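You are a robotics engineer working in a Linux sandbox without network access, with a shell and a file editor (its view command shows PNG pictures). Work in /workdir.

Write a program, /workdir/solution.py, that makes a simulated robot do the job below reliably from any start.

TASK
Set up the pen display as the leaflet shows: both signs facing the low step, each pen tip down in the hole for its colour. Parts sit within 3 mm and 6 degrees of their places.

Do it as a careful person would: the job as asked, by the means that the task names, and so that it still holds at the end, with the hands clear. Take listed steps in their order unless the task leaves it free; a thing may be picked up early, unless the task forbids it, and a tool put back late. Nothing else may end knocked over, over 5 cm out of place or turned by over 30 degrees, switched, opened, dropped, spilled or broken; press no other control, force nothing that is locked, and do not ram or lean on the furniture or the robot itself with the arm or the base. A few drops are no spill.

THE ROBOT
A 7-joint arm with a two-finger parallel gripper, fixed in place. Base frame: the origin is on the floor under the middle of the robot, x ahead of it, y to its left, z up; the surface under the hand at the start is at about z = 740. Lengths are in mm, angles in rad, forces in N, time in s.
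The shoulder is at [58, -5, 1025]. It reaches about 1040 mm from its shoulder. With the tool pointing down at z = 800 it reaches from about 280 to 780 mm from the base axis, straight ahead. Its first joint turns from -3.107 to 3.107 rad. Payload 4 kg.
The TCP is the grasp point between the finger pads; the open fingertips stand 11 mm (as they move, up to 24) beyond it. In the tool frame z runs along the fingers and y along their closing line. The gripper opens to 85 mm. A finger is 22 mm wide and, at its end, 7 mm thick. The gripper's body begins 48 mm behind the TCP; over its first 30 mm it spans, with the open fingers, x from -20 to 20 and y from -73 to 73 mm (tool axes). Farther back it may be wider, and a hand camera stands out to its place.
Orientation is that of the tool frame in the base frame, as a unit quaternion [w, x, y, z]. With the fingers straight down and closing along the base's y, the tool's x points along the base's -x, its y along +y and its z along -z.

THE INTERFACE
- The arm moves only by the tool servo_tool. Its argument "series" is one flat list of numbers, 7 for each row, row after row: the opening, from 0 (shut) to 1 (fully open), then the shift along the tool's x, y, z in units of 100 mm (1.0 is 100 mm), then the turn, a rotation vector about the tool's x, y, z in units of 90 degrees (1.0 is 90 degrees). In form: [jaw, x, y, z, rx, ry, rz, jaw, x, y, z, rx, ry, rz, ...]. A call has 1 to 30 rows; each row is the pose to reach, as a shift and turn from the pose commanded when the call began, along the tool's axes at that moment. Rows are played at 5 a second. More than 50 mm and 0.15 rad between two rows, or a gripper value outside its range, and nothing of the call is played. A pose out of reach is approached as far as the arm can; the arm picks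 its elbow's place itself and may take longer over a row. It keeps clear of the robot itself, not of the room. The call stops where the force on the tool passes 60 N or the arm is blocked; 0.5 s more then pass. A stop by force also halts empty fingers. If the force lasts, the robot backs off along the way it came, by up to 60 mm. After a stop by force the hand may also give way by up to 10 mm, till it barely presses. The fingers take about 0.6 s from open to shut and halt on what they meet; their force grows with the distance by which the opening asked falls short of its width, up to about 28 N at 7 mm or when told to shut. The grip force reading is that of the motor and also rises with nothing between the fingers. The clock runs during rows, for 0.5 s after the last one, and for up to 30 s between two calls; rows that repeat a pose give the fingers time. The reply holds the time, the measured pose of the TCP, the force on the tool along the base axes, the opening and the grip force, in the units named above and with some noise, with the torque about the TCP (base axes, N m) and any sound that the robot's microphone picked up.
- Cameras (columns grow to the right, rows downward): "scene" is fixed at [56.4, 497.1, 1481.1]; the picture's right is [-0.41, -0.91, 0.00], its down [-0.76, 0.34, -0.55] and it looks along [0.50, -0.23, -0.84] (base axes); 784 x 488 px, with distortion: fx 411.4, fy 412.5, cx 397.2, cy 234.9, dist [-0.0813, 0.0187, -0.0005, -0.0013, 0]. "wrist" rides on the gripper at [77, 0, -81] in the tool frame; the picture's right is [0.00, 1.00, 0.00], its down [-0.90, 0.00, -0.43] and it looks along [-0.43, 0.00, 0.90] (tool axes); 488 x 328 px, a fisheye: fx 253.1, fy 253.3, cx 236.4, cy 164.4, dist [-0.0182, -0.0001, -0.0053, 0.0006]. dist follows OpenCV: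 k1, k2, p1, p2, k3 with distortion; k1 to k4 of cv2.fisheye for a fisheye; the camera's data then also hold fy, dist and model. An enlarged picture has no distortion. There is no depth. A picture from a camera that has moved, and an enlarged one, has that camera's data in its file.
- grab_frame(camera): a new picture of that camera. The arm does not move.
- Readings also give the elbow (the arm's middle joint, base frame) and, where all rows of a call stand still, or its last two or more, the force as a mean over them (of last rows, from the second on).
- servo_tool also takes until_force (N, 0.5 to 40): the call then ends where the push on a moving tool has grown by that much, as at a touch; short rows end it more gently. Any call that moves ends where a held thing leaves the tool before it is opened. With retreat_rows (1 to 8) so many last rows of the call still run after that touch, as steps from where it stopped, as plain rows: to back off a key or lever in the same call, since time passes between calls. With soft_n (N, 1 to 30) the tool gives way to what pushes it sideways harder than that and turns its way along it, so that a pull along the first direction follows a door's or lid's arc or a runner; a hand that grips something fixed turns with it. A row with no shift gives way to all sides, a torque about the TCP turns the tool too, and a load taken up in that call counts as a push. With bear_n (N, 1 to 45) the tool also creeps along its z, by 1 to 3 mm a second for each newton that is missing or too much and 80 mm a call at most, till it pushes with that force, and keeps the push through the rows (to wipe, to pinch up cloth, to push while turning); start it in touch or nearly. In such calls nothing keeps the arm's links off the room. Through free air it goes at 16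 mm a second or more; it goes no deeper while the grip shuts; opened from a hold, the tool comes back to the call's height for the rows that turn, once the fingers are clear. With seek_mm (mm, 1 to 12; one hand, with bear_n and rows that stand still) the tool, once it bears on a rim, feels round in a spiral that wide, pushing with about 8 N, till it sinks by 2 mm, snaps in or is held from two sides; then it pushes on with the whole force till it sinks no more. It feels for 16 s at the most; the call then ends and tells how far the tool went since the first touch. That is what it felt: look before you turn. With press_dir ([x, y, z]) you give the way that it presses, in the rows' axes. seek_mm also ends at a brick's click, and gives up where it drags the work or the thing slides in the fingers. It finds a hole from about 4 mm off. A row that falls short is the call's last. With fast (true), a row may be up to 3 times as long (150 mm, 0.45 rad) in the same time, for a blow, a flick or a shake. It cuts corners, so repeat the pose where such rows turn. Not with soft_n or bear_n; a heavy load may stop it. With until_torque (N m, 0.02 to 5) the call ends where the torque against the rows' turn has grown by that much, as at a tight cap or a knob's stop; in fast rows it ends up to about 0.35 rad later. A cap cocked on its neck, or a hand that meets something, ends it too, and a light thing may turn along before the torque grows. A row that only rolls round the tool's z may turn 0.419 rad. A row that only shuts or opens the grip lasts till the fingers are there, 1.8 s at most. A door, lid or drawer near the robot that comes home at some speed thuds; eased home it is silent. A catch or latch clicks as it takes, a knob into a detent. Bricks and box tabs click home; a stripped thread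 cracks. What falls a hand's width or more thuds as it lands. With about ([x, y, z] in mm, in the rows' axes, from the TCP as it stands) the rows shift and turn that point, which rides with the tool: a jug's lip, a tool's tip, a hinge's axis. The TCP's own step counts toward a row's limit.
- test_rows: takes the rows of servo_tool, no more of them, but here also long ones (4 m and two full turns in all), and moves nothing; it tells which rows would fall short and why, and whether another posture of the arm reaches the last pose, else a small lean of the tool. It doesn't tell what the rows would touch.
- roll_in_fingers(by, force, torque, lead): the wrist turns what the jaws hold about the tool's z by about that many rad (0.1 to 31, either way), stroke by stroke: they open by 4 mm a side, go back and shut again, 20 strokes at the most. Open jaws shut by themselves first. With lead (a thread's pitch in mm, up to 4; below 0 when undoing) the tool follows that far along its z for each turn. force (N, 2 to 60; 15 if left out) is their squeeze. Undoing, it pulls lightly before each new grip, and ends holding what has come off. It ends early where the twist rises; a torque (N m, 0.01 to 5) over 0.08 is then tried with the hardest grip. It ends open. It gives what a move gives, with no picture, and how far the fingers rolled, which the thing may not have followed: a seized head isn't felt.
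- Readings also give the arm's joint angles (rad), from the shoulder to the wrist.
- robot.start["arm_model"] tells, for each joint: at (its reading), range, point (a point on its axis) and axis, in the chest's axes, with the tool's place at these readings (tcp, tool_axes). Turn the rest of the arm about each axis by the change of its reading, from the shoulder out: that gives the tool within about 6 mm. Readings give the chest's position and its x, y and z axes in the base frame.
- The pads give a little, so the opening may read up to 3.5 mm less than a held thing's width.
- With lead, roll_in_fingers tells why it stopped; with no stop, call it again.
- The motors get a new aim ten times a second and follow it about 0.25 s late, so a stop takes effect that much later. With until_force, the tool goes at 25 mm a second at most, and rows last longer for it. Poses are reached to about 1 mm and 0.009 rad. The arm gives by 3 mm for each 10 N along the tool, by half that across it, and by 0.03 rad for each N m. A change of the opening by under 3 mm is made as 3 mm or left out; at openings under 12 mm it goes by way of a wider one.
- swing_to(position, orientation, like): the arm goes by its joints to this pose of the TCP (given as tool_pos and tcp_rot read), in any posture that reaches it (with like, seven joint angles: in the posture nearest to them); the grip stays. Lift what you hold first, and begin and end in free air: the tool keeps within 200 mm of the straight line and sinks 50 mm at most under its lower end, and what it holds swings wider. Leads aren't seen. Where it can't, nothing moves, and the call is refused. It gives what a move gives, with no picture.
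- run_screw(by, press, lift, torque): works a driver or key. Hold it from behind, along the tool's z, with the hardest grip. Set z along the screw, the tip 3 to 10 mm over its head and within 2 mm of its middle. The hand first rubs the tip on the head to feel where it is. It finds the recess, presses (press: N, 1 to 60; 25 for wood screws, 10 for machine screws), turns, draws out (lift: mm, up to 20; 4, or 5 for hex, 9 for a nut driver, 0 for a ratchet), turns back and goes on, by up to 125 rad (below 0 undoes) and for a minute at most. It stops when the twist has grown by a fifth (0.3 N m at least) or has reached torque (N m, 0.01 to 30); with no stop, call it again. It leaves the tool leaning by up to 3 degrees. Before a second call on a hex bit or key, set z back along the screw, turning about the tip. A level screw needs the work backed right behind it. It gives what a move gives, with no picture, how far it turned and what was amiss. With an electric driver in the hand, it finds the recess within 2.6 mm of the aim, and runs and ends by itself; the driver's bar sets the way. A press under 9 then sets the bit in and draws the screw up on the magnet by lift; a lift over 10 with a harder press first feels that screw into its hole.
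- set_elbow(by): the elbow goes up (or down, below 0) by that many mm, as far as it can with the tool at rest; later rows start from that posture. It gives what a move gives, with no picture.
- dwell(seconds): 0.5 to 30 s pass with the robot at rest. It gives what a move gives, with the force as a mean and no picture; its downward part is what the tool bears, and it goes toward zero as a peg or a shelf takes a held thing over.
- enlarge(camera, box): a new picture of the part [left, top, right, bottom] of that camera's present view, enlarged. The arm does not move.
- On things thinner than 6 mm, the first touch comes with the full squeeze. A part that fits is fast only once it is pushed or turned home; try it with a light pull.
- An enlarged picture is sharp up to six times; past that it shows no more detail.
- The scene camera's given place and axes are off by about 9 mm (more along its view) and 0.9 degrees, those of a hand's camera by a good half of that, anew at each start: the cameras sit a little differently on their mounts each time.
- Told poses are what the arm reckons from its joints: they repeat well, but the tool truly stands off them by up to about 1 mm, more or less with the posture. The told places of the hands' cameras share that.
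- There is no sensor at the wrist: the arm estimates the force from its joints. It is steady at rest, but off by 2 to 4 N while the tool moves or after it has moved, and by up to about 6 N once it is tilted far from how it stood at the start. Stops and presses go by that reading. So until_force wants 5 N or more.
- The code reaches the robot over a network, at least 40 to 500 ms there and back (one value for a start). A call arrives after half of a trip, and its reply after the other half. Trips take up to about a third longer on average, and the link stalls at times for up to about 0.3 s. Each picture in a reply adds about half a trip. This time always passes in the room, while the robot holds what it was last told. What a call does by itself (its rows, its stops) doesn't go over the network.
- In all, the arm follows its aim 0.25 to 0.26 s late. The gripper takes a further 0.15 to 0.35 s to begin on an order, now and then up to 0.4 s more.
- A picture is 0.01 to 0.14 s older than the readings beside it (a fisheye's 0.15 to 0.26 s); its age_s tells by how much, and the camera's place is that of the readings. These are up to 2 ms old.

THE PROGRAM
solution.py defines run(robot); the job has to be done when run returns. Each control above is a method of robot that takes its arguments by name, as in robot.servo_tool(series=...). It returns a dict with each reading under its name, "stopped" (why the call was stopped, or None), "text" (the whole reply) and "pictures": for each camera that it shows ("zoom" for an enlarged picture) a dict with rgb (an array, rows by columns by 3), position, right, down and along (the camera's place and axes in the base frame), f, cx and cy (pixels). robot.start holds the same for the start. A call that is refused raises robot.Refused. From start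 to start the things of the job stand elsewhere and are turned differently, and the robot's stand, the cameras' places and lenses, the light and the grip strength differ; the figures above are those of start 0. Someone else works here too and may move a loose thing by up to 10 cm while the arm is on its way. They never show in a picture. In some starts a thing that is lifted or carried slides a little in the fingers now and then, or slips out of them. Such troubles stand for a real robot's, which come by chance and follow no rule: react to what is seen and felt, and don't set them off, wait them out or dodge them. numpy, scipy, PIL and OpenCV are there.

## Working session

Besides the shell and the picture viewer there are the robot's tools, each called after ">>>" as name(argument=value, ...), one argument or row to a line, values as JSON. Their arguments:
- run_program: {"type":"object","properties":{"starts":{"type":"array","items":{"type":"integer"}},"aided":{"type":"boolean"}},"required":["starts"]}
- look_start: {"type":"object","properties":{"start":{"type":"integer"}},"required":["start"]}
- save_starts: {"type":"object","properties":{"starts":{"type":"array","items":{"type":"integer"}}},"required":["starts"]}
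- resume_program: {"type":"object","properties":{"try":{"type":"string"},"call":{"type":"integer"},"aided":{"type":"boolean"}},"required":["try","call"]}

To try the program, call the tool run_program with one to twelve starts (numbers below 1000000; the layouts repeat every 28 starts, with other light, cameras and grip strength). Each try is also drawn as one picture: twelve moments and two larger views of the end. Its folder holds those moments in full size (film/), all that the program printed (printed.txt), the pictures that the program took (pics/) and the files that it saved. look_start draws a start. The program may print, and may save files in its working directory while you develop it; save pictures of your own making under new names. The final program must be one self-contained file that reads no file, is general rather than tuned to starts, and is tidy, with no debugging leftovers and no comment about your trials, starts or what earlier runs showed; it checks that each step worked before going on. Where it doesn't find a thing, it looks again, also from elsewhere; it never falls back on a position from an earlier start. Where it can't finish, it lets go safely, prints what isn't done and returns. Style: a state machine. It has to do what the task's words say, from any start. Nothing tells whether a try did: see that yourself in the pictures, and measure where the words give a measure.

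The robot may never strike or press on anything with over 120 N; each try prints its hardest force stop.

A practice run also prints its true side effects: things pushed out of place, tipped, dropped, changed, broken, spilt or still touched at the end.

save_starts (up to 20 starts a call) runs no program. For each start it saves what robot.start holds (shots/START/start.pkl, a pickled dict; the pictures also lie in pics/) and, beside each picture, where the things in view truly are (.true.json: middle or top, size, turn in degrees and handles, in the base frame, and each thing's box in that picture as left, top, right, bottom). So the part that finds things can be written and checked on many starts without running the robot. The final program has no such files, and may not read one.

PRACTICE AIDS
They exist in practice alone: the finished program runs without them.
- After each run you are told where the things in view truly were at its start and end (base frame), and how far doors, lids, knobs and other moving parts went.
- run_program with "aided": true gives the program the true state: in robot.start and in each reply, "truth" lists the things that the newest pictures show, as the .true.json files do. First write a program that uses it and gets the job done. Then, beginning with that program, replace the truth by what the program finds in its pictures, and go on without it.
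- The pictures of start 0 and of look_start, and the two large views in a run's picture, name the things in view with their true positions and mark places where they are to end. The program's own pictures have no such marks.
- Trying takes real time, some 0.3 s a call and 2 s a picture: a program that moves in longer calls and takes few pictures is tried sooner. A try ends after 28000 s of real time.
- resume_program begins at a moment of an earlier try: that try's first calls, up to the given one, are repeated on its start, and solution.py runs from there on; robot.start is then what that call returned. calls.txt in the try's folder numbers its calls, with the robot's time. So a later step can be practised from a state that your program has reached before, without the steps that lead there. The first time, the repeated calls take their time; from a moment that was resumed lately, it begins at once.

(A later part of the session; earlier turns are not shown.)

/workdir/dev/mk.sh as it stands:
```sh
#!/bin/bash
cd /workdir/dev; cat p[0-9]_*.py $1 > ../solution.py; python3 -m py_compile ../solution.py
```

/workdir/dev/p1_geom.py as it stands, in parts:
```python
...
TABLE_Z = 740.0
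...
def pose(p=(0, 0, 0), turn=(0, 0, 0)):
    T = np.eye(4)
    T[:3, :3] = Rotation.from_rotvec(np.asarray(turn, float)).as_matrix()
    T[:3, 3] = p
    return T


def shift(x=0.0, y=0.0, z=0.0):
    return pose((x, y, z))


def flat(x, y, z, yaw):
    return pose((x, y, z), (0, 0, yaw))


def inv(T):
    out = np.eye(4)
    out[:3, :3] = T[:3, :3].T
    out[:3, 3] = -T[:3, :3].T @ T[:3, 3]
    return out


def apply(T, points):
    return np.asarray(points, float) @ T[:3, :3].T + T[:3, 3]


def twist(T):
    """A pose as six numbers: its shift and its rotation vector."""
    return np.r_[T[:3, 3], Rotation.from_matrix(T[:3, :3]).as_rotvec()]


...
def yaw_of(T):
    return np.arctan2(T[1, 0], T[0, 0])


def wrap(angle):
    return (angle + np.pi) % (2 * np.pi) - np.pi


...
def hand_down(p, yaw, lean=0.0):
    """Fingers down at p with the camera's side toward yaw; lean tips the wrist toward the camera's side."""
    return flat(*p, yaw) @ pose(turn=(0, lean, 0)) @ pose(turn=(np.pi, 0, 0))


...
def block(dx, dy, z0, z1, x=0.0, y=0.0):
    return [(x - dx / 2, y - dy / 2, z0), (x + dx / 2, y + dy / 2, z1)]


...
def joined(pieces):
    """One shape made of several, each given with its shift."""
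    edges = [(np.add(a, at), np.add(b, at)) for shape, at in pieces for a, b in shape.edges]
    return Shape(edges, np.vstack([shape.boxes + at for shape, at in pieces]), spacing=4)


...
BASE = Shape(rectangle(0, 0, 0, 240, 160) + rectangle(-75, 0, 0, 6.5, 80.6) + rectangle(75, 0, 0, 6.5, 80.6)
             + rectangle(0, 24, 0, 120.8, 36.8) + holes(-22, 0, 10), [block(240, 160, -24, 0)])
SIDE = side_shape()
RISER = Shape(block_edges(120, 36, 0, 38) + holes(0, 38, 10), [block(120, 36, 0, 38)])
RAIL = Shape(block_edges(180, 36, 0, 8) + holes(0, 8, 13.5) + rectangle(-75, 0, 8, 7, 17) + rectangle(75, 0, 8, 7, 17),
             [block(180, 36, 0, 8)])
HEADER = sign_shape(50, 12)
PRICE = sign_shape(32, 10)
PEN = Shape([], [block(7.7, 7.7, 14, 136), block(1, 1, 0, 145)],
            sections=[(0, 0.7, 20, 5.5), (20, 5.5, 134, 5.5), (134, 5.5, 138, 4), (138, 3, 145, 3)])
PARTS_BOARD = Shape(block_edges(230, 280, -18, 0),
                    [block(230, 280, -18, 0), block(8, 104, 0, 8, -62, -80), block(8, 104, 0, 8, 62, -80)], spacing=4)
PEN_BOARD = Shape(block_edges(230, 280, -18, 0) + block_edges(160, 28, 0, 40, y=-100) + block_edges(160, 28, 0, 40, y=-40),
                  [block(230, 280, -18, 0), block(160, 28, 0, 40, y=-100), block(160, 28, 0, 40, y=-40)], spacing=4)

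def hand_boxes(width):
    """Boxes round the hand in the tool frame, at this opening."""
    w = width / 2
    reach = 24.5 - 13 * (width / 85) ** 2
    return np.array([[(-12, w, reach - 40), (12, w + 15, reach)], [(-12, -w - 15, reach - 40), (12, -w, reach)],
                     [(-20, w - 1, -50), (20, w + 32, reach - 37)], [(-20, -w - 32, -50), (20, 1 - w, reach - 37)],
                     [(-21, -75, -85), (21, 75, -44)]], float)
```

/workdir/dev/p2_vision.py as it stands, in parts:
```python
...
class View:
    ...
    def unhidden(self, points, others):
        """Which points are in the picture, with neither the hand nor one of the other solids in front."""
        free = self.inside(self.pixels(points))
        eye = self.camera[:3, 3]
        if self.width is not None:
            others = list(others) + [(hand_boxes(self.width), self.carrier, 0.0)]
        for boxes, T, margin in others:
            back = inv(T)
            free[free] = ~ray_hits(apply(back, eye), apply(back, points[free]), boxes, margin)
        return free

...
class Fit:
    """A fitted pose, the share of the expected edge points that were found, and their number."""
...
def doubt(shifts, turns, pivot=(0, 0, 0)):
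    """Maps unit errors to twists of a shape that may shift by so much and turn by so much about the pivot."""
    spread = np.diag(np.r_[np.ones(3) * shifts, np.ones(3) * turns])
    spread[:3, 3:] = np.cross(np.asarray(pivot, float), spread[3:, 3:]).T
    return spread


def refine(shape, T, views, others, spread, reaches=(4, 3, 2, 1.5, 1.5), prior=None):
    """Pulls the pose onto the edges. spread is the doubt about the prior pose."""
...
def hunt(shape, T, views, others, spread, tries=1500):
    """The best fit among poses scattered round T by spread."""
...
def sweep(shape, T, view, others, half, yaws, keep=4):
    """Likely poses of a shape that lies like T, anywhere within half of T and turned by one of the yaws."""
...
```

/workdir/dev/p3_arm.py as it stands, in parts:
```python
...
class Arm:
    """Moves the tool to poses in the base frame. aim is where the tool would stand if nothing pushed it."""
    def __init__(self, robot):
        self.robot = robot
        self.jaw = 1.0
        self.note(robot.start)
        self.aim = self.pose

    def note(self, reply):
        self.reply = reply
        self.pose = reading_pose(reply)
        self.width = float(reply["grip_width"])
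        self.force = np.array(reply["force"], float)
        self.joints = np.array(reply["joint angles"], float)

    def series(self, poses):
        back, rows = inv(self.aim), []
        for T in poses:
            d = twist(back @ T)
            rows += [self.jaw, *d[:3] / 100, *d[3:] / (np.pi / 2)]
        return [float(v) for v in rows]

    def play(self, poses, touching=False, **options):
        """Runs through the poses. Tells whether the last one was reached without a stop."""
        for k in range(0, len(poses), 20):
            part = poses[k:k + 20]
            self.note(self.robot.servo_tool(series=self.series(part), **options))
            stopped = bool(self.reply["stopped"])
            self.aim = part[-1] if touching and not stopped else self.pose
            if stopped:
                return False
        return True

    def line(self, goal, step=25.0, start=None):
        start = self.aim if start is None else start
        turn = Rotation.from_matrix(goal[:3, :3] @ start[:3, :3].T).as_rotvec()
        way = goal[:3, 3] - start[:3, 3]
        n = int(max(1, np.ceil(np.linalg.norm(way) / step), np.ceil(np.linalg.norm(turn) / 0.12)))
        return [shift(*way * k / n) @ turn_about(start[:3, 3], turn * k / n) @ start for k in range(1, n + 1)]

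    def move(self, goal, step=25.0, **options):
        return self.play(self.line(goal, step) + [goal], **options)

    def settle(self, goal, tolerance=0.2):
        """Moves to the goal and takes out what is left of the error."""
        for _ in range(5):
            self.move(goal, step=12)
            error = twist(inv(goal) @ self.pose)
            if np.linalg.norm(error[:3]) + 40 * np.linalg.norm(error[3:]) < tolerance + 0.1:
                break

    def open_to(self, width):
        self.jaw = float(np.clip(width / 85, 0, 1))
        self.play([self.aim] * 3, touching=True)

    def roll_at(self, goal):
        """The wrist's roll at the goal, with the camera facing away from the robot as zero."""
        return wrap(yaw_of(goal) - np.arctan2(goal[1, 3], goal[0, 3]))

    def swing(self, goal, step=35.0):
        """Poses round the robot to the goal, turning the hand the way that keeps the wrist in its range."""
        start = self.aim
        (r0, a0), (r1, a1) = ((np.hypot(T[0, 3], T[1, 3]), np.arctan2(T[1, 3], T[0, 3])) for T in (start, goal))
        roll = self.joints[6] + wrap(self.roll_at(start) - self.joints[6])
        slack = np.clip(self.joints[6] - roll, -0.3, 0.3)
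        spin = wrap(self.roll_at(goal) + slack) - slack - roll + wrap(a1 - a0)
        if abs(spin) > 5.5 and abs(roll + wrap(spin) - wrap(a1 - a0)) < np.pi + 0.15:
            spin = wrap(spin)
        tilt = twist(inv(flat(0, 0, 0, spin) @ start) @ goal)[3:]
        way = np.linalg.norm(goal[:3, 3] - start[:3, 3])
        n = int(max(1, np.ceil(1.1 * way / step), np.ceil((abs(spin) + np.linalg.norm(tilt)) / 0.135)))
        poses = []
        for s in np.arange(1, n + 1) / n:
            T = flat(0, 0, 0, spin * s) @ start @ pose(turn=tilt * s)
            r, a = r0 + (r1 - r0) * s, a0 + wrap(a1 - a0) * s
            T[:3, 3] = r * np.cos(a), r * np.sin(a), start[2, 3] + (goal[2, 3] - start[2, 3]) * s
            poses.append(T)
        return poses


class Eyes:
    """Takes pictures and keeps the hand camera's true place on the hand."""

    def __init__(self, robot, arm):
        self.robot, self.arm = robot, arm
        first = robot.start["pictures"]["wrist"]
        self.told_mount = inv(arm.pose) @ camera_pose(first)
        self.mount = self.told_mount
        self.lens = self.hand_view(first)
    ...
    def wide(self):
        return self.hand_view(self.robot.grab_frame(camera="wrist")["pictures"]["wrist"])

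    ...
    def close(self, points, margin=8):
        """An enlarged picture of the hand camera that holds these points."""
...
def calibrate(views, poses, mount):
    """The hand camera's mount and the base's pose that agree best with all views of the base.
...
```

```bash
cd /workdir/dev; python3 - <<'E'
s=open('p1_geom.py').read()
a=s.index('def hand_boxes')
s=s[:a]+'''def finger_reach(width):
    """How far the fingertips stand beyond the TCP."""
    return 24.5 - 13 * (width / 85) ** 2


def hand_boxes(width):
    """Boxes round the hand in the tool frame, at this opening."""
    w, tip = width / 2, finger_reach(width)
    fingers = [(11, w, w + 9, tip - 8, tip), (11, w, w + 14, tip - 38, tip - 8),
               (19, max(w - 8, 1), min(w + 30, 73), tip - 55, tip - 38), (19, 1, min(w + 46, 73), -48, tip - 55)]
    boxes = [[(-x, min(s * a, s * b), z0), (x, max(s * a, s * b), z1)] for x, a, b, z0, z1 in fingers for s in (-1, 1)]
    return np.array(boxes + [block(42, 146, -85, -46), block(76, 76, -300, -85), block(20, 36, -128, -85, x=-48)], float)


def hand_points(width):
    """Points all over the hand and its cameras, in the tool frame."""
    cameras = [block(62, 30, -125, -80, x=69), block(34, 92, -175, -140, x=55)]
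    return np.vstack([box_points(box) for box in list(hand_boxes(width)) + cameras])


def box_points(box, spacing=7.0):
    """Points on the faces of a box."""
    low, high = np.asarray(box, float)
    ticks = [np.linspace(a, b, 2 + int((b - a) / spacing)) for a, b in zip(low, high)]
    points = np.stack(np.meshgrid(*ticks), -1).reshape(-1, 3)
    return points[((points == low) | (points == high)).any(1)]

'''
open('p1_geom.py','w').write(s)
s=open('p2_vision.py').read()
s=s.replace("[(hand_boxes(self.width), self.carrier, 0.0)]","[(hand_boxes(self.width)[:-2], self.carrier, 1.0)]")
open('p2_vision.py','w').write(s)
s=open('p3_arm.py').read()
a=s.index('    def settle'); b=s.index('    def open_to')
s=s[:a]+s[b:]
a=s.index('    def swing'); b=s.index('class Eyes')
s=s[:a]+'''    def stretch(self, T):
        """By how much the tool at T would be beyond easy reach; below zero if it is within."""
        return np.linalg.norm(apply(T, self.wrist) - self.shoulder) - self.span

    def headroom(self, T):
        """How far the tool can rise from T."""
        way = apply(T, self.wrist) - self.shoulder
        return np.sqrt(max(self.span ** 2 - way[0] ** 2 - way[1] ** 2, 0)) - way[2]

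    def crossing(self, goal, pull=0.0):
        """Poses on the way to the goal, drawn toward the robot by pull, with the wrist kept in its range."""
        start = self.aim
        sweep_angle = wrap(np.arctan2(goal[1, 3], goal[0, 3]) - np.arctan2(start[1, 3], start[0, 3]))
        roll = self.joints[6] + wrap(self.roll_at(start) - self.joints[6])
        slack = np.clip(self.joints[6] - roll, -0.3, 0.3)
        spin = wrap(self.roll_at(goal) + slack) - slack - roll + sweep_angle
        if abs(spin) > 5.5 and abs(roll + wrap(spin) - sweep_angle) < np.pi + 0.15:
            spin = wrap(spin)
        tilt = twist(inv(flat(0, 0, 0, spin) @ start) @ goal)[3:]
        way = goal[:3, 3] - start[:3, 3]
        n = int(max(2, np.ceil((np.linalg.norm(way) + 3 * pull) / 30), np.ceil((abs(spin) + np.linalg.norm(tilt)) / 0.13)))
        poses = []
        for s in np.arange(n + 1) / n:
            T = flat(0, 0, 0, spin * s) @ start @ pose(turn=tilt * s)
            T[:3, 3] = start[:3, 3] + way * s
            out = T[:2, 3] - self.shoulder[:2]
            radius = np.linalg.norm(out)
            least = min(300, *(np.linalg.norm(E[:2, 3] - self.shoulder[:2]) for E in (start, goal)))
            T[:2, 3] = self.shoulder[:2] + out / radius * max(radius - pull * np.sin(np.pi * s), least)
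            poses.append(T)
        return poses

    def through(self, poses, step=30.0):
        """The poses with so many between them that no row is too long."""
        rows, last = [], self.aim
        for T in poses:
            rows += self.line(T, step, last)
            last = T
        return rows


'''+s[b:]
s=s.replace("np.ceil(np.linalg.norm(turn) / 0.12)","np.ceil(np.linalg.norm(turn) / 0.135)")
s=s.replace('''        self.aim = self.pose

''','''        self.aim = self.pose
        model = robot.start["arm_model"]
        shoulder, elbow, wrist = (np.array(model["point"][k], float) for k in (1, 3, 5))
        self.shoulder = np.array([*model["point"][0][:2], shoulder[2]]) + robot.start["chest position"]
        self.wrist = np.array([0, 0, -np.linalg.norm(wrist - model["tcp"])])
        self.span = np.linalg.norm(elbow - shoulder) + np.linalg.norm(wrist - elbow) - 10

''',1)
s=s.replace('''    def play(self, poses, touching=False, **options):
        """Runs through the poses. Tells whether the last one was reached without a stop."""
        for k in range(0, len(poses), 20):
            part = poses[k:k + 20]
            self.note(self.robot.servo_tool(series=self.series(part), **options))
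            stopped = bool(self.reply["stopped"])
            self.aim = part[-1] if touching and not stopped else self.pose
            if stopped:
                return False
        return True
''','''    def play(self, poses, touching=False, **options):
        """Runs through the poses. Tells whether the last one was reached without a stop."""
        for k in range(0, len(poses), 20):
            part = poses[k:k + 20]
            self.note(self.robot.servo_tool(series=self.series(part), **options))
            stopped = bool(self.reply["stopped"])
            unfinished = k + 20 < len(poses)
            self.aim = part[-1] if (touching or unfinished) and not stopped else self.pose
            if stopped:
                return False
        return True
''')
open('p3_arm.py','w').write(s)
E
cat > p4_world.py <<'E'

# ---------------------------------------------------------------- the things on the table

class Thing:
    """Something with a shape. Its pose is local, in the frame of the holder that it rests on, if it has one."""

    def __init__(self, name, shape, holder=None, local=None):
        self.name, self.shape, self.holder, self.local = name, shape, holder, local

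    @property
    def known(self):
        return self.local is not None and (self.holder is None or self.holder.known)

    @property
    def T(self):
        return self.local if self.holder is None else self.holder.T @ self.local

    def set(self, T):
        self.local = T if self.holder is None else inv(self.holder.T) @ T

    def rest_on(self, holder, T):
        self.holder = holder
        self.set(T)


class Part(Thing):
    """A piece of the display. seat is its place on the base."""

    def __init__(self, name, kind, holder, local, seat):
        super().__init__(name, kind.shape, holder, local)
        self.kind, self.seat = kind, seat
        self.done = False
        self.tries = 0


class Kind:
    """How a sort of part is handled.

    grasps are tool poses in the part's frame, best first; width is the part's size between the fingers and
    opening the gap for taking it; sink is how far it goes down from first touch to its seat; spins are the
    turns about its upright axis that leave it looking the same."""

    def __init__(self, shape, grasps, width, opening, sink, spins=(0.0,)):
        self.shape, self.grasps, self.width, self.opening = shape, grasps, width, opening
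        self.sink, self.spins = sink, spins
        self.points = np.vstack([box_points(box) for box in shape.boxes])


def both_ends(x, z, lean=0.0):
    """A grasp across a long part with the camera toward either end."""
    return [flat(0, 0, 0, yaw) @ hand_down((x, 0, z), 0, lean) for yaw in (0, np.pi)]


def sign_grasps(z):
    return (both_ends(10, z) + both_ends(25, z, 0.2) + both_ends(35, z - 2, 0.4) + both_ends(45, z - 3, 0.55))


SIDES = Kind(SIDE, [hand_down((0, -22, 50), -np.pi / 2), hand_down((0, 6, 70), -np.pi / 2, 0.35),
                    hand_down((0, -22, 66), -np.pi / 2)], 6, 22, 14)
RISERS = Kind(RISER, both_ends(-8, 42), 36, 52, 6, (0, np.pi))
RAILS = Kind(RAIL, both_ends(-6, 19), 36, 46, 12, (0, np.pi))
PRICES = Kind(PRICE, sign_grasps(41), 4, 20, 22)
HEADERS = Kind(HEADER, sign_grasps(52), 4, 20, 24)
PENS = Kind(PEN, [hand_down((0, 0, 125), yaw) for yaw in np.arange(4) * np.pi / 2], 11, 26, 8, np.arange(4) * np.pi / 2)

SIDE_SLOTS = [(0, 55, 0), (-75, 55, 0)]
RAIL_RESTS = [(0, -109, 8), (0, -52, 8)]
PRICE_SLOT, HEADER_SLOT = (0, 40, -8), (0, 105, -8)
PEN_SOCKETS = [(x, y, 0) for y in (-100, -40) for x in (-60, 0, 60)]
PARTS_KIT = joined([(PARTS_BOARD, (0, 0, 0))] + [(SIDE, at) for at in SIDE_SLOTS] + [(RAIL, at) for at in RAIL_RESTS])
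PEN_KIT = joined([(PEN_BOARD, (0, 0, 0)), (PRICE, PRICE_SLOT), (HEADER, HEADER_SLOT)])

# The leaflet's pens, back row first, with their hue in degrees and their seats.
PEN_SEATS = {"green": (135, (-40, 24, 24)), "blue": (215, (0, 24, 24)), "purple": (270, (40, 24, 24)),
             "red": (355, (-40, -22, -8)), "gold": (42, (0, -22, -8)), "pink": (328, (40, -22, -8))}


class World:
    """What is known of the table's things."""

    def __init__(self):
        self.base = Thing("base", BASE)
        self.parts_board = Thing("parts board", PARTS_BOARD)
        self.pen_board = Thing("pen board", PEN_BOARD)
        self.hand = Thing("hand", None, local=np.eye(4))
        self.holders = [self.base, self.parts_board, self.pen_board]
        self.riser = Part("riser", RISERS, self.parts_board, None, shift(0, 24, -6))
        self.pens = [Part(f"{colour} pen", PENS, self.pen_board, shift(*socket), shift(*seat))
                     for (colour, (_, seat)), socket in zip(PEN_SEATS.items(), PEN_SOCKETS)]
        self.parts = [Part("left side", SIDES, self.parts_board, shift(*SIDE_SLOTS[0]), shift(-75, 0, 0)),
                      Part("right side", SIDES, self.parts_board, shift(*SIDE_SLOTS[1]), shift(75, 0, 0)),
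                      self.riser,
                      Part("low rail", RAILS, self.parts_board, shift(*RAIL_RESTS[0]), shift(0, -22, 48)),
                      Part("high rail", RAILS, self.parts_board, shift(*RAIL_RESTS[1]), shift(0, 24, 80)),
                      Part("price sign", PRICES, self.pen_board, shift(*PRICE_SLOT), shift(0, -54, 4)),
                      Part("header sign", HEADERS, self.pen_board, shift(*HEADER_SLOT), shift(0, 57, 166)),
                      *self.pens]

    def standing(self, *left_out):
        return [t for t in self.holders + self.parts if t.known and t not in left_out and t.holder is not self.hand]

    def solids(self, *left_out):
        """What may hide edges in a picture."""
        things = [t for t in self.holders + self.parts if t.known and t not in left_out]
        return [(t.shape.boxes, t.T, -0.3 if t in self.holders else 2.2 if t.shape is PEN else 0.6) for t in things]

    def gap(self, points, *left_out):
        """The least distance of the points from the table and the things on it; below zero inside of one."""
        least = points[:, 2].min() - TABLE_Z
        for thing in self.standing(*left_out):
            local = apply(inv(thing.T), points)
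            local = local[((local > thing.shape.low - 30) & (local < thing.shape.high + 30)).all(1)]
            if len(local):
                boxes = thing.shape.boxes
                outside = np.maximum(boxes[:, 0] - local[:, None], local[:, None] - boxes[:, 1]).max(2)
                least = min(least, outside.min())
        return least

    def lift_needed(self, points, margin=20.0):
        """How far the points must rise to pass over everything."""
        lift = TABLE_Z + 25 - points[:, 2].min()
        for thing in self.standing():
            level = flat(*thing.T[:3, 3], yaw_of(thing.T))
            local = apply(inv(level), points)
            corners = apply(inv(level) @ thing.T, thing.shape.corners()).reshape(-1, 8, 3)
            for low, high in zip(corners.min(1), corners.max(1)):
                over = ((local[:, :2] > low[:2] - margin) & (local[:, :2] < high[:2] + margin)).all(1)
                if over.any():
                    lift = max(lift, high[2] + 14 - local[over, 2].min())
        return lift

E
cat > p5_look.py <<'E'

# ---------------------------------------------------------------- finding things

ROUGH = doubt([5, 5, 8], [0.015, 0.015, 0.05])
ON_TABLE = doubt([3, 3, 0.7], [0.003, 0.003, 0.02])


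def levelled(T, z):
    return flat(T[0, 3], T[1, 3], z, yaw_of(T))


def best_fit(fits):
    return max(fits, key=lambda fit: fit.share ** 2 * np.sqrt(fit.count), default=Fit(np.eye(4), 0.0, 0))


def search_table(outline, shape, z, views, centre, half, spread=ROUGH, others=(), yaws=None):
    """Looks for a shape that stands level at height z. The outline, which looks the same both ways round, leads."""
    turns = np.arange(0, np.pi, 0.05) if yaws is None else yaws
    flips = (0, np.pi) if yaws is None else (0,)
    return best_fit([refine(shape, T @ flat(0, 0, 0, flip), [view], others, spread)
                     for view in views for T in sweep(outline, flat(*centre[:2], z, 0), view, others, half, turns, 6)
                     for flip in flips])


def hue_saturation_value(rgb):
    hsv = cv2.cvtColor(np.asarray(rgb, np.float32).reshape(-1, 1, 3) / 255, cv2.COLOR_RGB2HSV)
    return np.moveaxis(hsv.reshape(np.shape(rgb)), -1, 0)


def hue_gap(a, b):
    return np.abs((a - b + 180) % 360 - 180)

E
cat > x_run.py <<'E'
import pickle, time
np.set_printoptions(precision=3,suppress=True,linewidth=170)
def run(robot):
    A=Arm(robot); E=Eyes(robot,A); W=World(); t0=time.time()
    def travel(goal,held=None):
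        pts=hand_points(A.width)[::3]
        if held: pts=np.vstack([pts,apply(held.local,held.kind.points)])
        path=A.crossing(goal)
        H=max(max(T[2,3]+W.lift_needed(apply(T,pts)) for T in path),path[0][2,3],path[-1][2,3])
        ok=A.play(A.through([shift(0,0,H-T[2,3])@T for T in path]+[goal])+[goal]*2); W.hand.local=A.pose
        print('travel',round(H),ok,A.reply['stopped'],twist(inv(goal)@A.pose),A.joints,A.reply['t'])
    f=search_table(BASE,BASE,764,[E.lens],(400,250),500); B=levelled(f.T,764); az=np.arctan2(B[1,3],B[0,3])
    A.move(shift(0,0,1080-A.pose[2,3])@A.pose)
    Z=[];G=[];V=[]
    for k,(z,y) in enumerate(((1080,2.1),(1080,0),(1080,-2.1),(920,-2.1),(920,0),(920,2.1))):
        travel(hand_down([B[0,3],B[1,3],z],az+y))
        if z>1000: V.append(E.wide())
        v=E.close(apply(B,BASE.corners())); f2=hunt(BASE,B,[v],[],ROUGH); Z.append(v); G.append(f2.T)
    E.mount,B,res=calibrate(Z,G,E.mount); W.base.local=B; print(twist(B),res)
    for v in V: v.mount=E.mount
    for b,kit in ((W.parts_board,PARTS_KIT),(W.pen_board,PEN_KIT)):
        f=search_table(PARTS_BOARD,kit,758,V,B[:2,3],500,ON_TABLE); f=refine(kit,f.T,V,[],ON_TABLE); b.local=levelled(f.T,758); print(twist(f.T),f.share,f.count)
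    p=W.parts[0]; g=SIDES.grasps[0]
    A.open_to(22)
    travel(shift(0,0,60)@p.T@g)
    v=E.close(apply(p.T,SIDE.corners()[:64])); f=hunt(SIDE,p.T,[v],W.solids(p),doubt([1.5,1.5,.5],[.003,.01,.01])); print('side',twist(inv(p.T)@f.T),f.share,f.count); p.set(f.T)
    A.move(shift(0,0,30)@p.T@g); A.move(p.T@g,until_force=10); A.open_to(0); print(A.width,A.force)
    W.hand.local=A.pose; p.rest_on(W.hand,p.T)
    A.move(shift(0,0,25)@A.aim,step=8)
    seat=lambda:W.base.T@p.seat
    travel(shift(0,0,20)@seat()@inv(p.local),p)
    def measure():
        v=E.close(apply(seat(),[[-50,-66,0],[50,-66,0],[0,46,110],[0,-66,46]])); W.hand.local=v.carrier
        f=hunt(SIDE,p.T,[v],[],doubt([.6,2,2],[.03,.005,.005],g[:3,3])); print('held',twist(inv(p.T)@f.T),f.share,f.count); p.set(f.T)
        f=hunt(BASE,levelled(W.base.T,764),[v],W.solids(W.base),ON_TABLE); print('base',twist(inv(W.base.T)@f.T),f.share,f.count); W.base.set(f.T)
    def st(tag):
        print('   ',tag,twist(inv(seat())@A.pose@p.local),seat()[:3,:3].T@A.force,str(A.reply['stopped'])[:40],A.reply['t'])
    at=lambda x,y,z:seat()@shift(x,y,z)@inv(p.local)
    for x,y in ((0,0),(0,0),(.5,0),(-.5,0),(0,.5),(0,-.5),(1,0),(-1,0),(0,1),(0,-1),(1.5,1.5)):
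        measure(); print('TRY',x,y)
        A.move(at(x,y,16)); st('hover')
        A.play(A.line(at(x,y,10.5),1.5)+[at(x,y,10.5)]*2,touching=True); st('press')
        if twist(inv(seat())@A.pose@p.local)[2]>12:
            A.play([A.aim]*3,bear_n=10,seek_mm=3); st('seek'); print(A.reply['text'].split('chest axes')[1][50:], A.reply['stopped'],[k for k in A.reply if k not in robot.start])
        A.move(shift(0,0,784-(A.pose@p.local)[2,3])@A.aim,step=5)
    A.move(at(0,0,20))
    pickle.dump(dict(mount=E.mount,B=W.base.T,local=p.local),open('log.pkl','wb')); print('real',time.time()-t0)
E
./mk.sh x_run.py
```

```text
(no output)
```

>>> run_program(
  starts=[5],
)

```text
start 5: the program ran to its end; ended at 141 s after 75 calls; force stops 0; side effects: pd cheek is still touched; picture: runs/010_start5/film.png
truly, at the start (base frame, mm): resin base middle [359.0, 425.0, 752.0], turned 88.0 degrees; stepped side middle [85.0, 668.0, 846.0], turned -41.0 degrees; stepped side middle [141.0, 619.0, 846.0], turned -41.0 degrees; riser block middle [197.0, 576.0, 777.0], turned 49.0 degrees; pen rail middle [34.0, 494.0, 770.0], turned -41.0 degrees; pen rail middle [72.0, 538.0, 770.0], turned -41.0 degrees; header sign middle [601.0, 276.0, 775.0], turned -45.0 degrees; price sign middle [555.0, 230.0, 766.0], turned -45.0 degrees; green click pen middle [497.0, 89.0, 830.0], turned -45.0 degrees; blue click pen middle [497.0, 174.0, 830.0], turned -45.0 degrees; purple click pen middle [414.0, 172.0, 830.0], turned -45.0 degrees; red click pen middle [541.0, 129.0, 830.0], turned -45.0 degrees; gold click pen middle [455.0, 216.0, 830.0], turned -45.0 degrees; pink click pen middle [455.0, 131.0, 830.0], turned -45.0 degrees; pen and sign board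 middle [527.0, 202.0, 769.0], turned -45.0 degrees
truly, at the end (base frame, mm): resin base middle [359.0, 425.0, 752.0], turned 88.0 degrees; stepped side middle [85.0, 668.0, 846.0], turned -41.0 degrees; stepped side middle [360.0, 350.0, 876.0], turned 88.0 degrees; riser block middle [215.0, 439.0, 768.0], turned -31.0 degrees; pen rail middle [34.0, 494.0, 770.0], turned -41.0 degrees; pen rail middle [72.0, 538.0, 770.0], turned -41.0 degrees; header sign middle [601.0, 276.0, 775.0], turned -45.0 degrees; price sign middle [555.0, 230.0, 766.0], turned -45.0 degrees; green click pen middle [497.0, 89.0, 830.0], turned -45.0 degrees; blue click pen middle [497.0, 174.0, 830.0], turned -45.0 degrees; purple click pen middle [414.0, 172.0, 830.0], turned -45.0 degrees; red click pen middle [541.0, 129.0, 830.0], turned -45.0 degrees; gold click pen middle [455.0, 216.0, 830.0], turned -45.0 degrees; pink click pen middle [455.0, 131.0, 830.0], turned -45.0 degrees; pen and sign board middle [527.0, 202.0, 769.0], turned -45.0 degrees; pen display leaflet middle [576.0, 591.0, 873.0], turned -42.0 degrees
 12.936  0.005 -0.006  0.007] [-0.187 -0.506  5.4  ] None 100.9
    seek [ 0.466 -3.623  5.049  0.019 -0.01   0.003] [-1.002  0.073  0.7  ] stopped in row 3: it sank and bears agai 104.9
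0]]
stopped in row 3: it sank and bears again, or is held from two sides; the commanded pose is now the measured one stopped in row 3: it sank and bears again, or is held from two sides; the commanded pose is now the measured one ['mean force', "joints allow a turn about the tool's z of", 'the tool went since the first touch', 'stopped in row 3']
held [-0.017  0.283 -0.224  0.003  0.     0.   ] 0.6666666666666666 66
base [ 0.457  0.001 -0.15   0.    -0.    -0.   ] 0.9345794392523364 100
TRY 0 -0.5
    hover [ 0.656 -0.227 15.093  0.004 -0.004  0.006] [ 0.111 -0.397 -0.6  ] None 108.5
    press [-0.006 -1.245 10.662 -0.002  0.006 -0.004] [ 1.202 -0.067 -0.3  ] None 110.5
held [-0.011  0.393 -0.42   0.006 -0.     0.   ] 0.696969696969697 69
base [-0.246 -0.014  0.179  0.     0.    -0.   ] 0.967741935483871 120
TRY 1 0
    hover [ 0.617 -0.35  16.174 -0.    -0.    -0.004] [ 0.722 -0.781 -0.9  ] None 113.9
    press [ 0.419  0.254 10.018  0.001  0.006  0.004] [-2.993 -0.282 -0.7  ] None 116.0
held [-0.025  0.647 -0.237  0.01  -0.     0.   ] 0.6464646464646465 64
base [ 0.091 -0.243 -0.114 -0.     0.     0.   ] 0.9166666666666666 99
TRY -1 0
    hover [-1.501  0.281 17.027 -0.001  0.002 -0.003] [-0.062 -1.402 -1.4  ] None 119.4
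    press [-0.332  0.207  9.43  -0.001 -0.008 -0.001] [ 2.953 -1.92  -0.7  ] None 121.6
held [-0.006  0.374 -0.248  0.006 -0.001  0.001] 0.69 69
base [-0.045  0.2    0.023 -0.     0.    -0.   ] 0.9459459459459459 105
TRY 0 1
    hover [-0.239  1.775 15.609  0.003 -0.003 -0.   ] [-0.383 -0.611 -1.1  ] None 125.2
    press [-0.133  1.187 10.653  0.005  0.005 -0.001] [-0.678 -0.819 -0.9  ] None 127.3
held [ 0.061  0.242  0.075  0.006 -0.001  0.   ] 0.81 81
base [ 0.102  0.035 -0.001  0.     0.     0.   ] 0.9459459459459459 105
TRY 0 -1
    hover [ 0.056 -2.224 15.68  -0.008  0.001 -0.002] [ 0.111 -0.397 -1.2  ] None 130.7
    press [-0.454 -0.419 10.855 -0.    -0.002  0.01 ] [ 0.114 -0.497 -0.4  ] None 132.7
held [-0.036  0.501 -0.254  0.009 -0.     0.   ] 0.7619047619047619 80
base [-0.176  0.144  0.144 -0.     0.    -0.   ] 0.9357798165137615 102
TRY 1.5 1.5
    hover [ 1.961  1.885 15.751  0.009 -0.003 -0.   ] [-0.283 -0.608 -0.6  ] None 136.1
    press [ 1.455  1.553 11.428 -0.001  0.001 -0.   ] [-0.989 -0.427  0.2  ] None 138.1
real 228.81933975219727
```

```bash
cd /workdir; ls; ls dev runs; wc -l dev/*.py; cat dev/p1_geom.py
```

```text
__pycache__
dev
pics
runs
shots
solution.py
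start0
dev:
a.png
b.png
c.png
cat.py
lay.py
lib0.py
m0.png
m12.png
m18.png
m24.png
m6.png
mk.sh
mont.py
off.py
p1_geom.py
p2_vision.py
p3_arm.py
p4_world.py
p5_look.py
rect.py
t.py
x_run.py

runs:
002_start1
004_start0
005_start0
006_start0
007_start0
008_start0
009_start0
009_start21
009_start5
010_start5
   12 dev/cat.py
   13 dev/lay.py
   47 dev/lib0.py
   17 dev/mont.py
   37 dev/off.py
  217 dev/p1_geom.py
  245 dev/p2_vision.py
  173 dev/p3_arm.py
  131 dev/p4_world.py
   32 dev/p5_look.py
   30 dev/rect.py
   19 dev/t.py
   47 dev/x_run.py
 1020 total
"""Assembles the pen display: sides, riser, rails, signs and pens, in the leaflet's order.

Every part is found by fitting its edge model to pictures of the hand camera.
Lengths are in mm, angles in rad, poses are 4 x 4 matrices in the robot's base frame.
"""
import cv2
import numpy as np
from scipy.spatial.transform import Rotation

TABLE_Z = 740.0
UP = np.array([0.0, 0.0, 1.0])


# ---------------------------------------------------------------- poses

def pose(p=(0, 0, 0), turn=(0, 0, 0)):
    T = np.eye(4)
    T[:3, :3] = Rotation.from_rotvec(np.asarray(turn, float)).as_matrix()
    T[:3, 3] = p
    return T


def shift(x=0.0, y=0.0, z=0.0):
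    return pose((x, y, z))


def flat(x, y, z, yaw):
    return pose((x, y, z), (0, 0, yaw))


def inv(T):
    out = np.eye(4)
    out[:3, :3] = T[:3, :3].T
    out[:3, 3] = -T[:3, :3].T @ T[:3, 3]
    return out


def apply(T, points):
    return np.asarray(points, float) @ T[:3, :3].T + T[:3, 3]


def twist(T):
    """A pose as six numbers: its shift and its rotation vector."""
    return np.r_[T[:3, 3], Rotation.from_matrix(T[:3, :3]).as_rotvec()]


def untwist(d):
    return pose(d[:3], d[3:])


def turn_about(point, turn):
    return shift(*point) @ pose(turn=turn) @ shift(*-np.asarray(point, float))


def yaw_of(T):
    return np.arctan2(T[1, 0], T[0, 0])


def wrap(angle):
    return (angle + np.pi) % (2 * np.pi) - np.pi


def unit(v):
    return v / (np.linalg.norm(v, axis=-1, keepdims=True) + 1e-12)


def hand_down(p, yaw, lean=0.0):
    """Fingers down at p with the camera's side toward yaw; lean tips the wrist toward the camera's side."""
    return flat(*p, yaw) @ pose(turn=(0, lean, 0)) @ pose(turn=(np.pi, 0, 0))


# ---------------------------------------------------------------- shapes

class Shape:
    """Edges to look for, boxes that hide what is behind them, and turned sections (z0, r0, z1, r1)."""

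    def __init__(self, edges, boxes, sections=(), spacing=2.5):
        self.boxes = np.array(boxes, float).reshape(-1, 2, 3)
        self.edges, self.sections = edges, sections
        self.spacing = spacing
        self.points, self.tangents, self.index = self.sample(edges)
        self.low, self.high = self.boxes[:, 0].min(0), self.boxes[:, 1].max(0)
        self.middle = (self.low + self.high) / 2

    def sample(self, edges):
        points, tangents, index = [np.zeros((0, 3))], [np.zeros((0, 3))], []
        for k, (a, b) in enumerate(edges):
            a, b = np.array(a, float), np.array(b, float)
            length = np.linalg.norm(b - a)
            n = max(3 if length > 3.5 else 1, int(length / self.spacing))
            along = 0.5 + (np.arange(n) - (n - 1) / 2) / n * max(0.6, 1 - 2 / length)
            points.append(a + along[:, None] * (b - a))
            tangents.append(np.tile((b - a) / length, (n, 1)))
            index += [k] * n
        return np.vstack(points), np.vstack(tangents), np.array(index, int)

    def outline(self, eye):
        """Edge points and their directions, with the outline of the turned sections as seen from eye."""
        if not self.sections:
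            return self.points, self.tangents
        side = unit(np.cross(UP, eye))
        edges = [(s * r0 * side + z0 * UP, s * r1 * side + z1 * UP)
                 for z0, r0, z1, r1 in self.sections for s in (-1, 1)]
        points, tangents, _ = self.sample(edges)
        return np.vstack([self.points, points]), np.vstack([self.tangents, tangents])

    def corners(self):
        return np.array([[b[i, 0], b[j, 1], b[k, 2]] for b in self.boxes
                         for i in (0, 1) for j in (0, 1) for k in (0, 1)])


def loop(points):
    return list(zip(points, points[1:] + points[:1]))


def rectangle(x, y, z, dx, dy):
    return loop([(x + i * dx / 2, y + j * dy / 2, z) for i, j in ((-1, -1), (1, -1), (1, 1), (-1, 1))])


def circle(x, y, z, diameter):
    """Short tangents all round a circle."""
    r, edges = diameter / 2, []
    for a in np.arange(16) * np.pi / 8:
        c, s = np.cos(a), np.sin(a)
        edges.append(((x + r * c + s, y + r * s - c, z), (x + r * c - s, y + r * s + c, z)))
    return edges


def block(dx, dy, z0, z1, x=0.0, y=0.0):
    return [(x - dx / 2, y - dy / 2, z0), (x + dx / 2, y + dy / 2, z1)]


def block_edges(dx, dy, z0, z1, x=0.0, y=0.0):
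    top, bottom = rectangle(x, y, z1, dx, dy), rectangle(x, y, z0, dx, dy)
    return top + bottom + [(a[0], b[0]) for a, b in zip(top, bottom)]


def plate_edges(profile, place, thickness):
    """Edges of a plate cut to a profile; place(u, v, w) gives the point at depth w."""
    faces = [[place(u, v, w) for u, v in profile] for w in (-thickness / 2, thickness / 2)]
    return loop(faces[0]) + loop(faces[1]) + list(zip(*faces))


def side_shape():
    profile = [(-40, -14), (40, -14), (40, 0), (68, 0), (68, 190), (61.4, 190), (59.4, 188), (59.4, 178),
               (54.6, 178), (54.6, 188), (52.6, 190), (46, 190), (46, 80), (32, 80), (32, 92), (16, 92), (16, 80),
               (2, 80), (2, 48), (-14, 48), (-14, 60), (-30, 60), (-30, 48), (-43, 48), (-43, 26), (-49.6, 26),
               (-51.6, 24), (-51.6, 14), (-56.4, 14), (-56.4, 24), (-58.4, 26), (-66, 26), (-66, 0), (-40, 0)]
    spans = [(-40, 40, -14, 1), (-66, 68, 0, 14), (-66, -56.4, 0, 25), (-51.6, 68, 0, 25), (-43, 68, 0, 48),
             (-30, -14, 0, 60), (2, 68, 0, 80), (16, 32, 0, 92), (46, 68, 0, 178), (46, 54.6, 0, 189),
             (59.4, 68, 0, 189)]
    return Shape(plate_edges(profile, lambda u, v, w: (w, u, v), 6),
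                 [[(-3, a, z0), (3, b, z1)] for a, b, z0, z1 in spans])


def sign_shape(height, notch):
    half = [(69.6, 0), (71.4, 1.8), (71.4, notch), (78.6, notch), (78.6, 1.8), (80.4, 0), (95, 0),
            (95, height - 4), (91, height)]
    profile = half + [(-u, v) for u, v in half[::-1]]
    return Shape(plate_edges(profile, lambda u, v, w: (u, w, v), 4),
                 [block(190, 4, notch, height - 4), block(182, 4, notch, height), block(142.8, 4, 0, height),
                  block(16.4, 4, 0, height - 4, x=86.8), block(16.4, 4, 0, height - 4, x=-86.8)])


def joined(pieces):
    """One shape made of several, each given with its shift."""
    edges = [(np.add(a, at), np.add(b, at)) for shape, at in pieces for a, b in shape.edges]
    return Shape(edges, np.vstack([shape.boxes + at for shape, at in pieces]), spacing=4)


def holes(y, z, diameter):
    return [edge for x in (-40, 0, 40) for edge in circle(x, y, z, diameter)]


BASE = Shape(rectangle(0, 0, 0, 240, 160) + rectangle(-75, 0, 0, 6.5, 80.6) + rectangle(75, 0, 0, 6.5, 80.6)
             + rectangle(0, 24, 0, 120.8, 36.8) + holes(-22, 0, 10), [block(240, 160, -24, 0)])
SIDE = side_shape()
RISER = Shape(block_edges(120, 36, 0, 38) + holes(0, 38, 10), [block(120, 36, 0, 38)])
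RAIL = Shape(block_edges(180, 36, 0, 8) + holes(0, 8, 13.5) + rectangle(-75, 0, 8, 7, 17) + rectangle(75, 0, 8, 7, 17),
             [block(180, 36, 0, 8)])
HEADER = sign_shape(50, 12)
PRICE = sign_shape(32, 10)
PEN = Shape([], [block(7.7, 7.7, 14, 136), block(1, 1, 0, 145)],
            sections=[(0, 0.7, 20, 5.5), (20, 5.5, 134, 5.5), (134, 5.5, 138, 4), (138, 3, 145, 3)])
PARTS_BOARD = Shape(block_edges(230, 280, -18, 0),
                    [block(230, 280, -18, 0), block(8, 104, 0, 8, -62, -80), block(8, 104, 0, 8, 62, -80)], spacing=4)
PEN_BOARD = Shape(block_edges(230, 280, -18, 0) + block_edges(160, 28, 0, 40, y=-100) + block_edges(160, 28, 0, 40, y=-40),
                  [block(230, 280, -18, 0), block(160, 28, 0, 40, y=-100), block(160, 28, 0, 40, y=-40)], spacing=4)


def finger_reach(width):
    """How far the fingertips stand beyond the TCP."""
    return 24.5 - 13 * (width / 85) ** 2


def hand_boxes(width):
    """Boxes round the hand in the tool frame, at this opening."""
    w, tip = width / 2, finger_reach(width)
    fingers = [(11, w, w + 9, tip - 8, tip), (11, w, w + 14, tip - 38, tip - 8),
               (19, max(w - 8, 1), min(w + 30, 73), tip - 55, tip - 38), (19, 1, min(w + 46, 73), -48, tip - 55)]
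    boxes = [[(-x, min(s * a, s * b), z0), (x, max(s * a, s * b), z1)] for x, a, b, z0, z1 in fingers for s in (-1, 1)]
    return np.array(boxes + [block(42, 146, -85, -46), block(76, 76, -300, -85), block(20, 36, -128, -85, x=-48)], float)


def hand_points(width):
    """Points all over the hand and its cameras, in the tool frame."""
    cameras = [block(62, 30, -125, -80, x=69), block(34, 92, -175, -140, x=55)]
    return np.vstack([box_points(box) for box in list(hand_boxes(width)) + cameras])


def box_points(box, spacing=7.0):
    """Points on the faces of a box."""
    low, high = np.asarray(box, float)
    ticks = [np.linspace(a, b, 2 + int((b - a) / spacing)) for a, b in zip(low, high)]
    points = np.stack(np.meshgrid(*ticks), -1).reshape(-1, 3)
    return points[((points == low) | (points == high)).any(1)]
```

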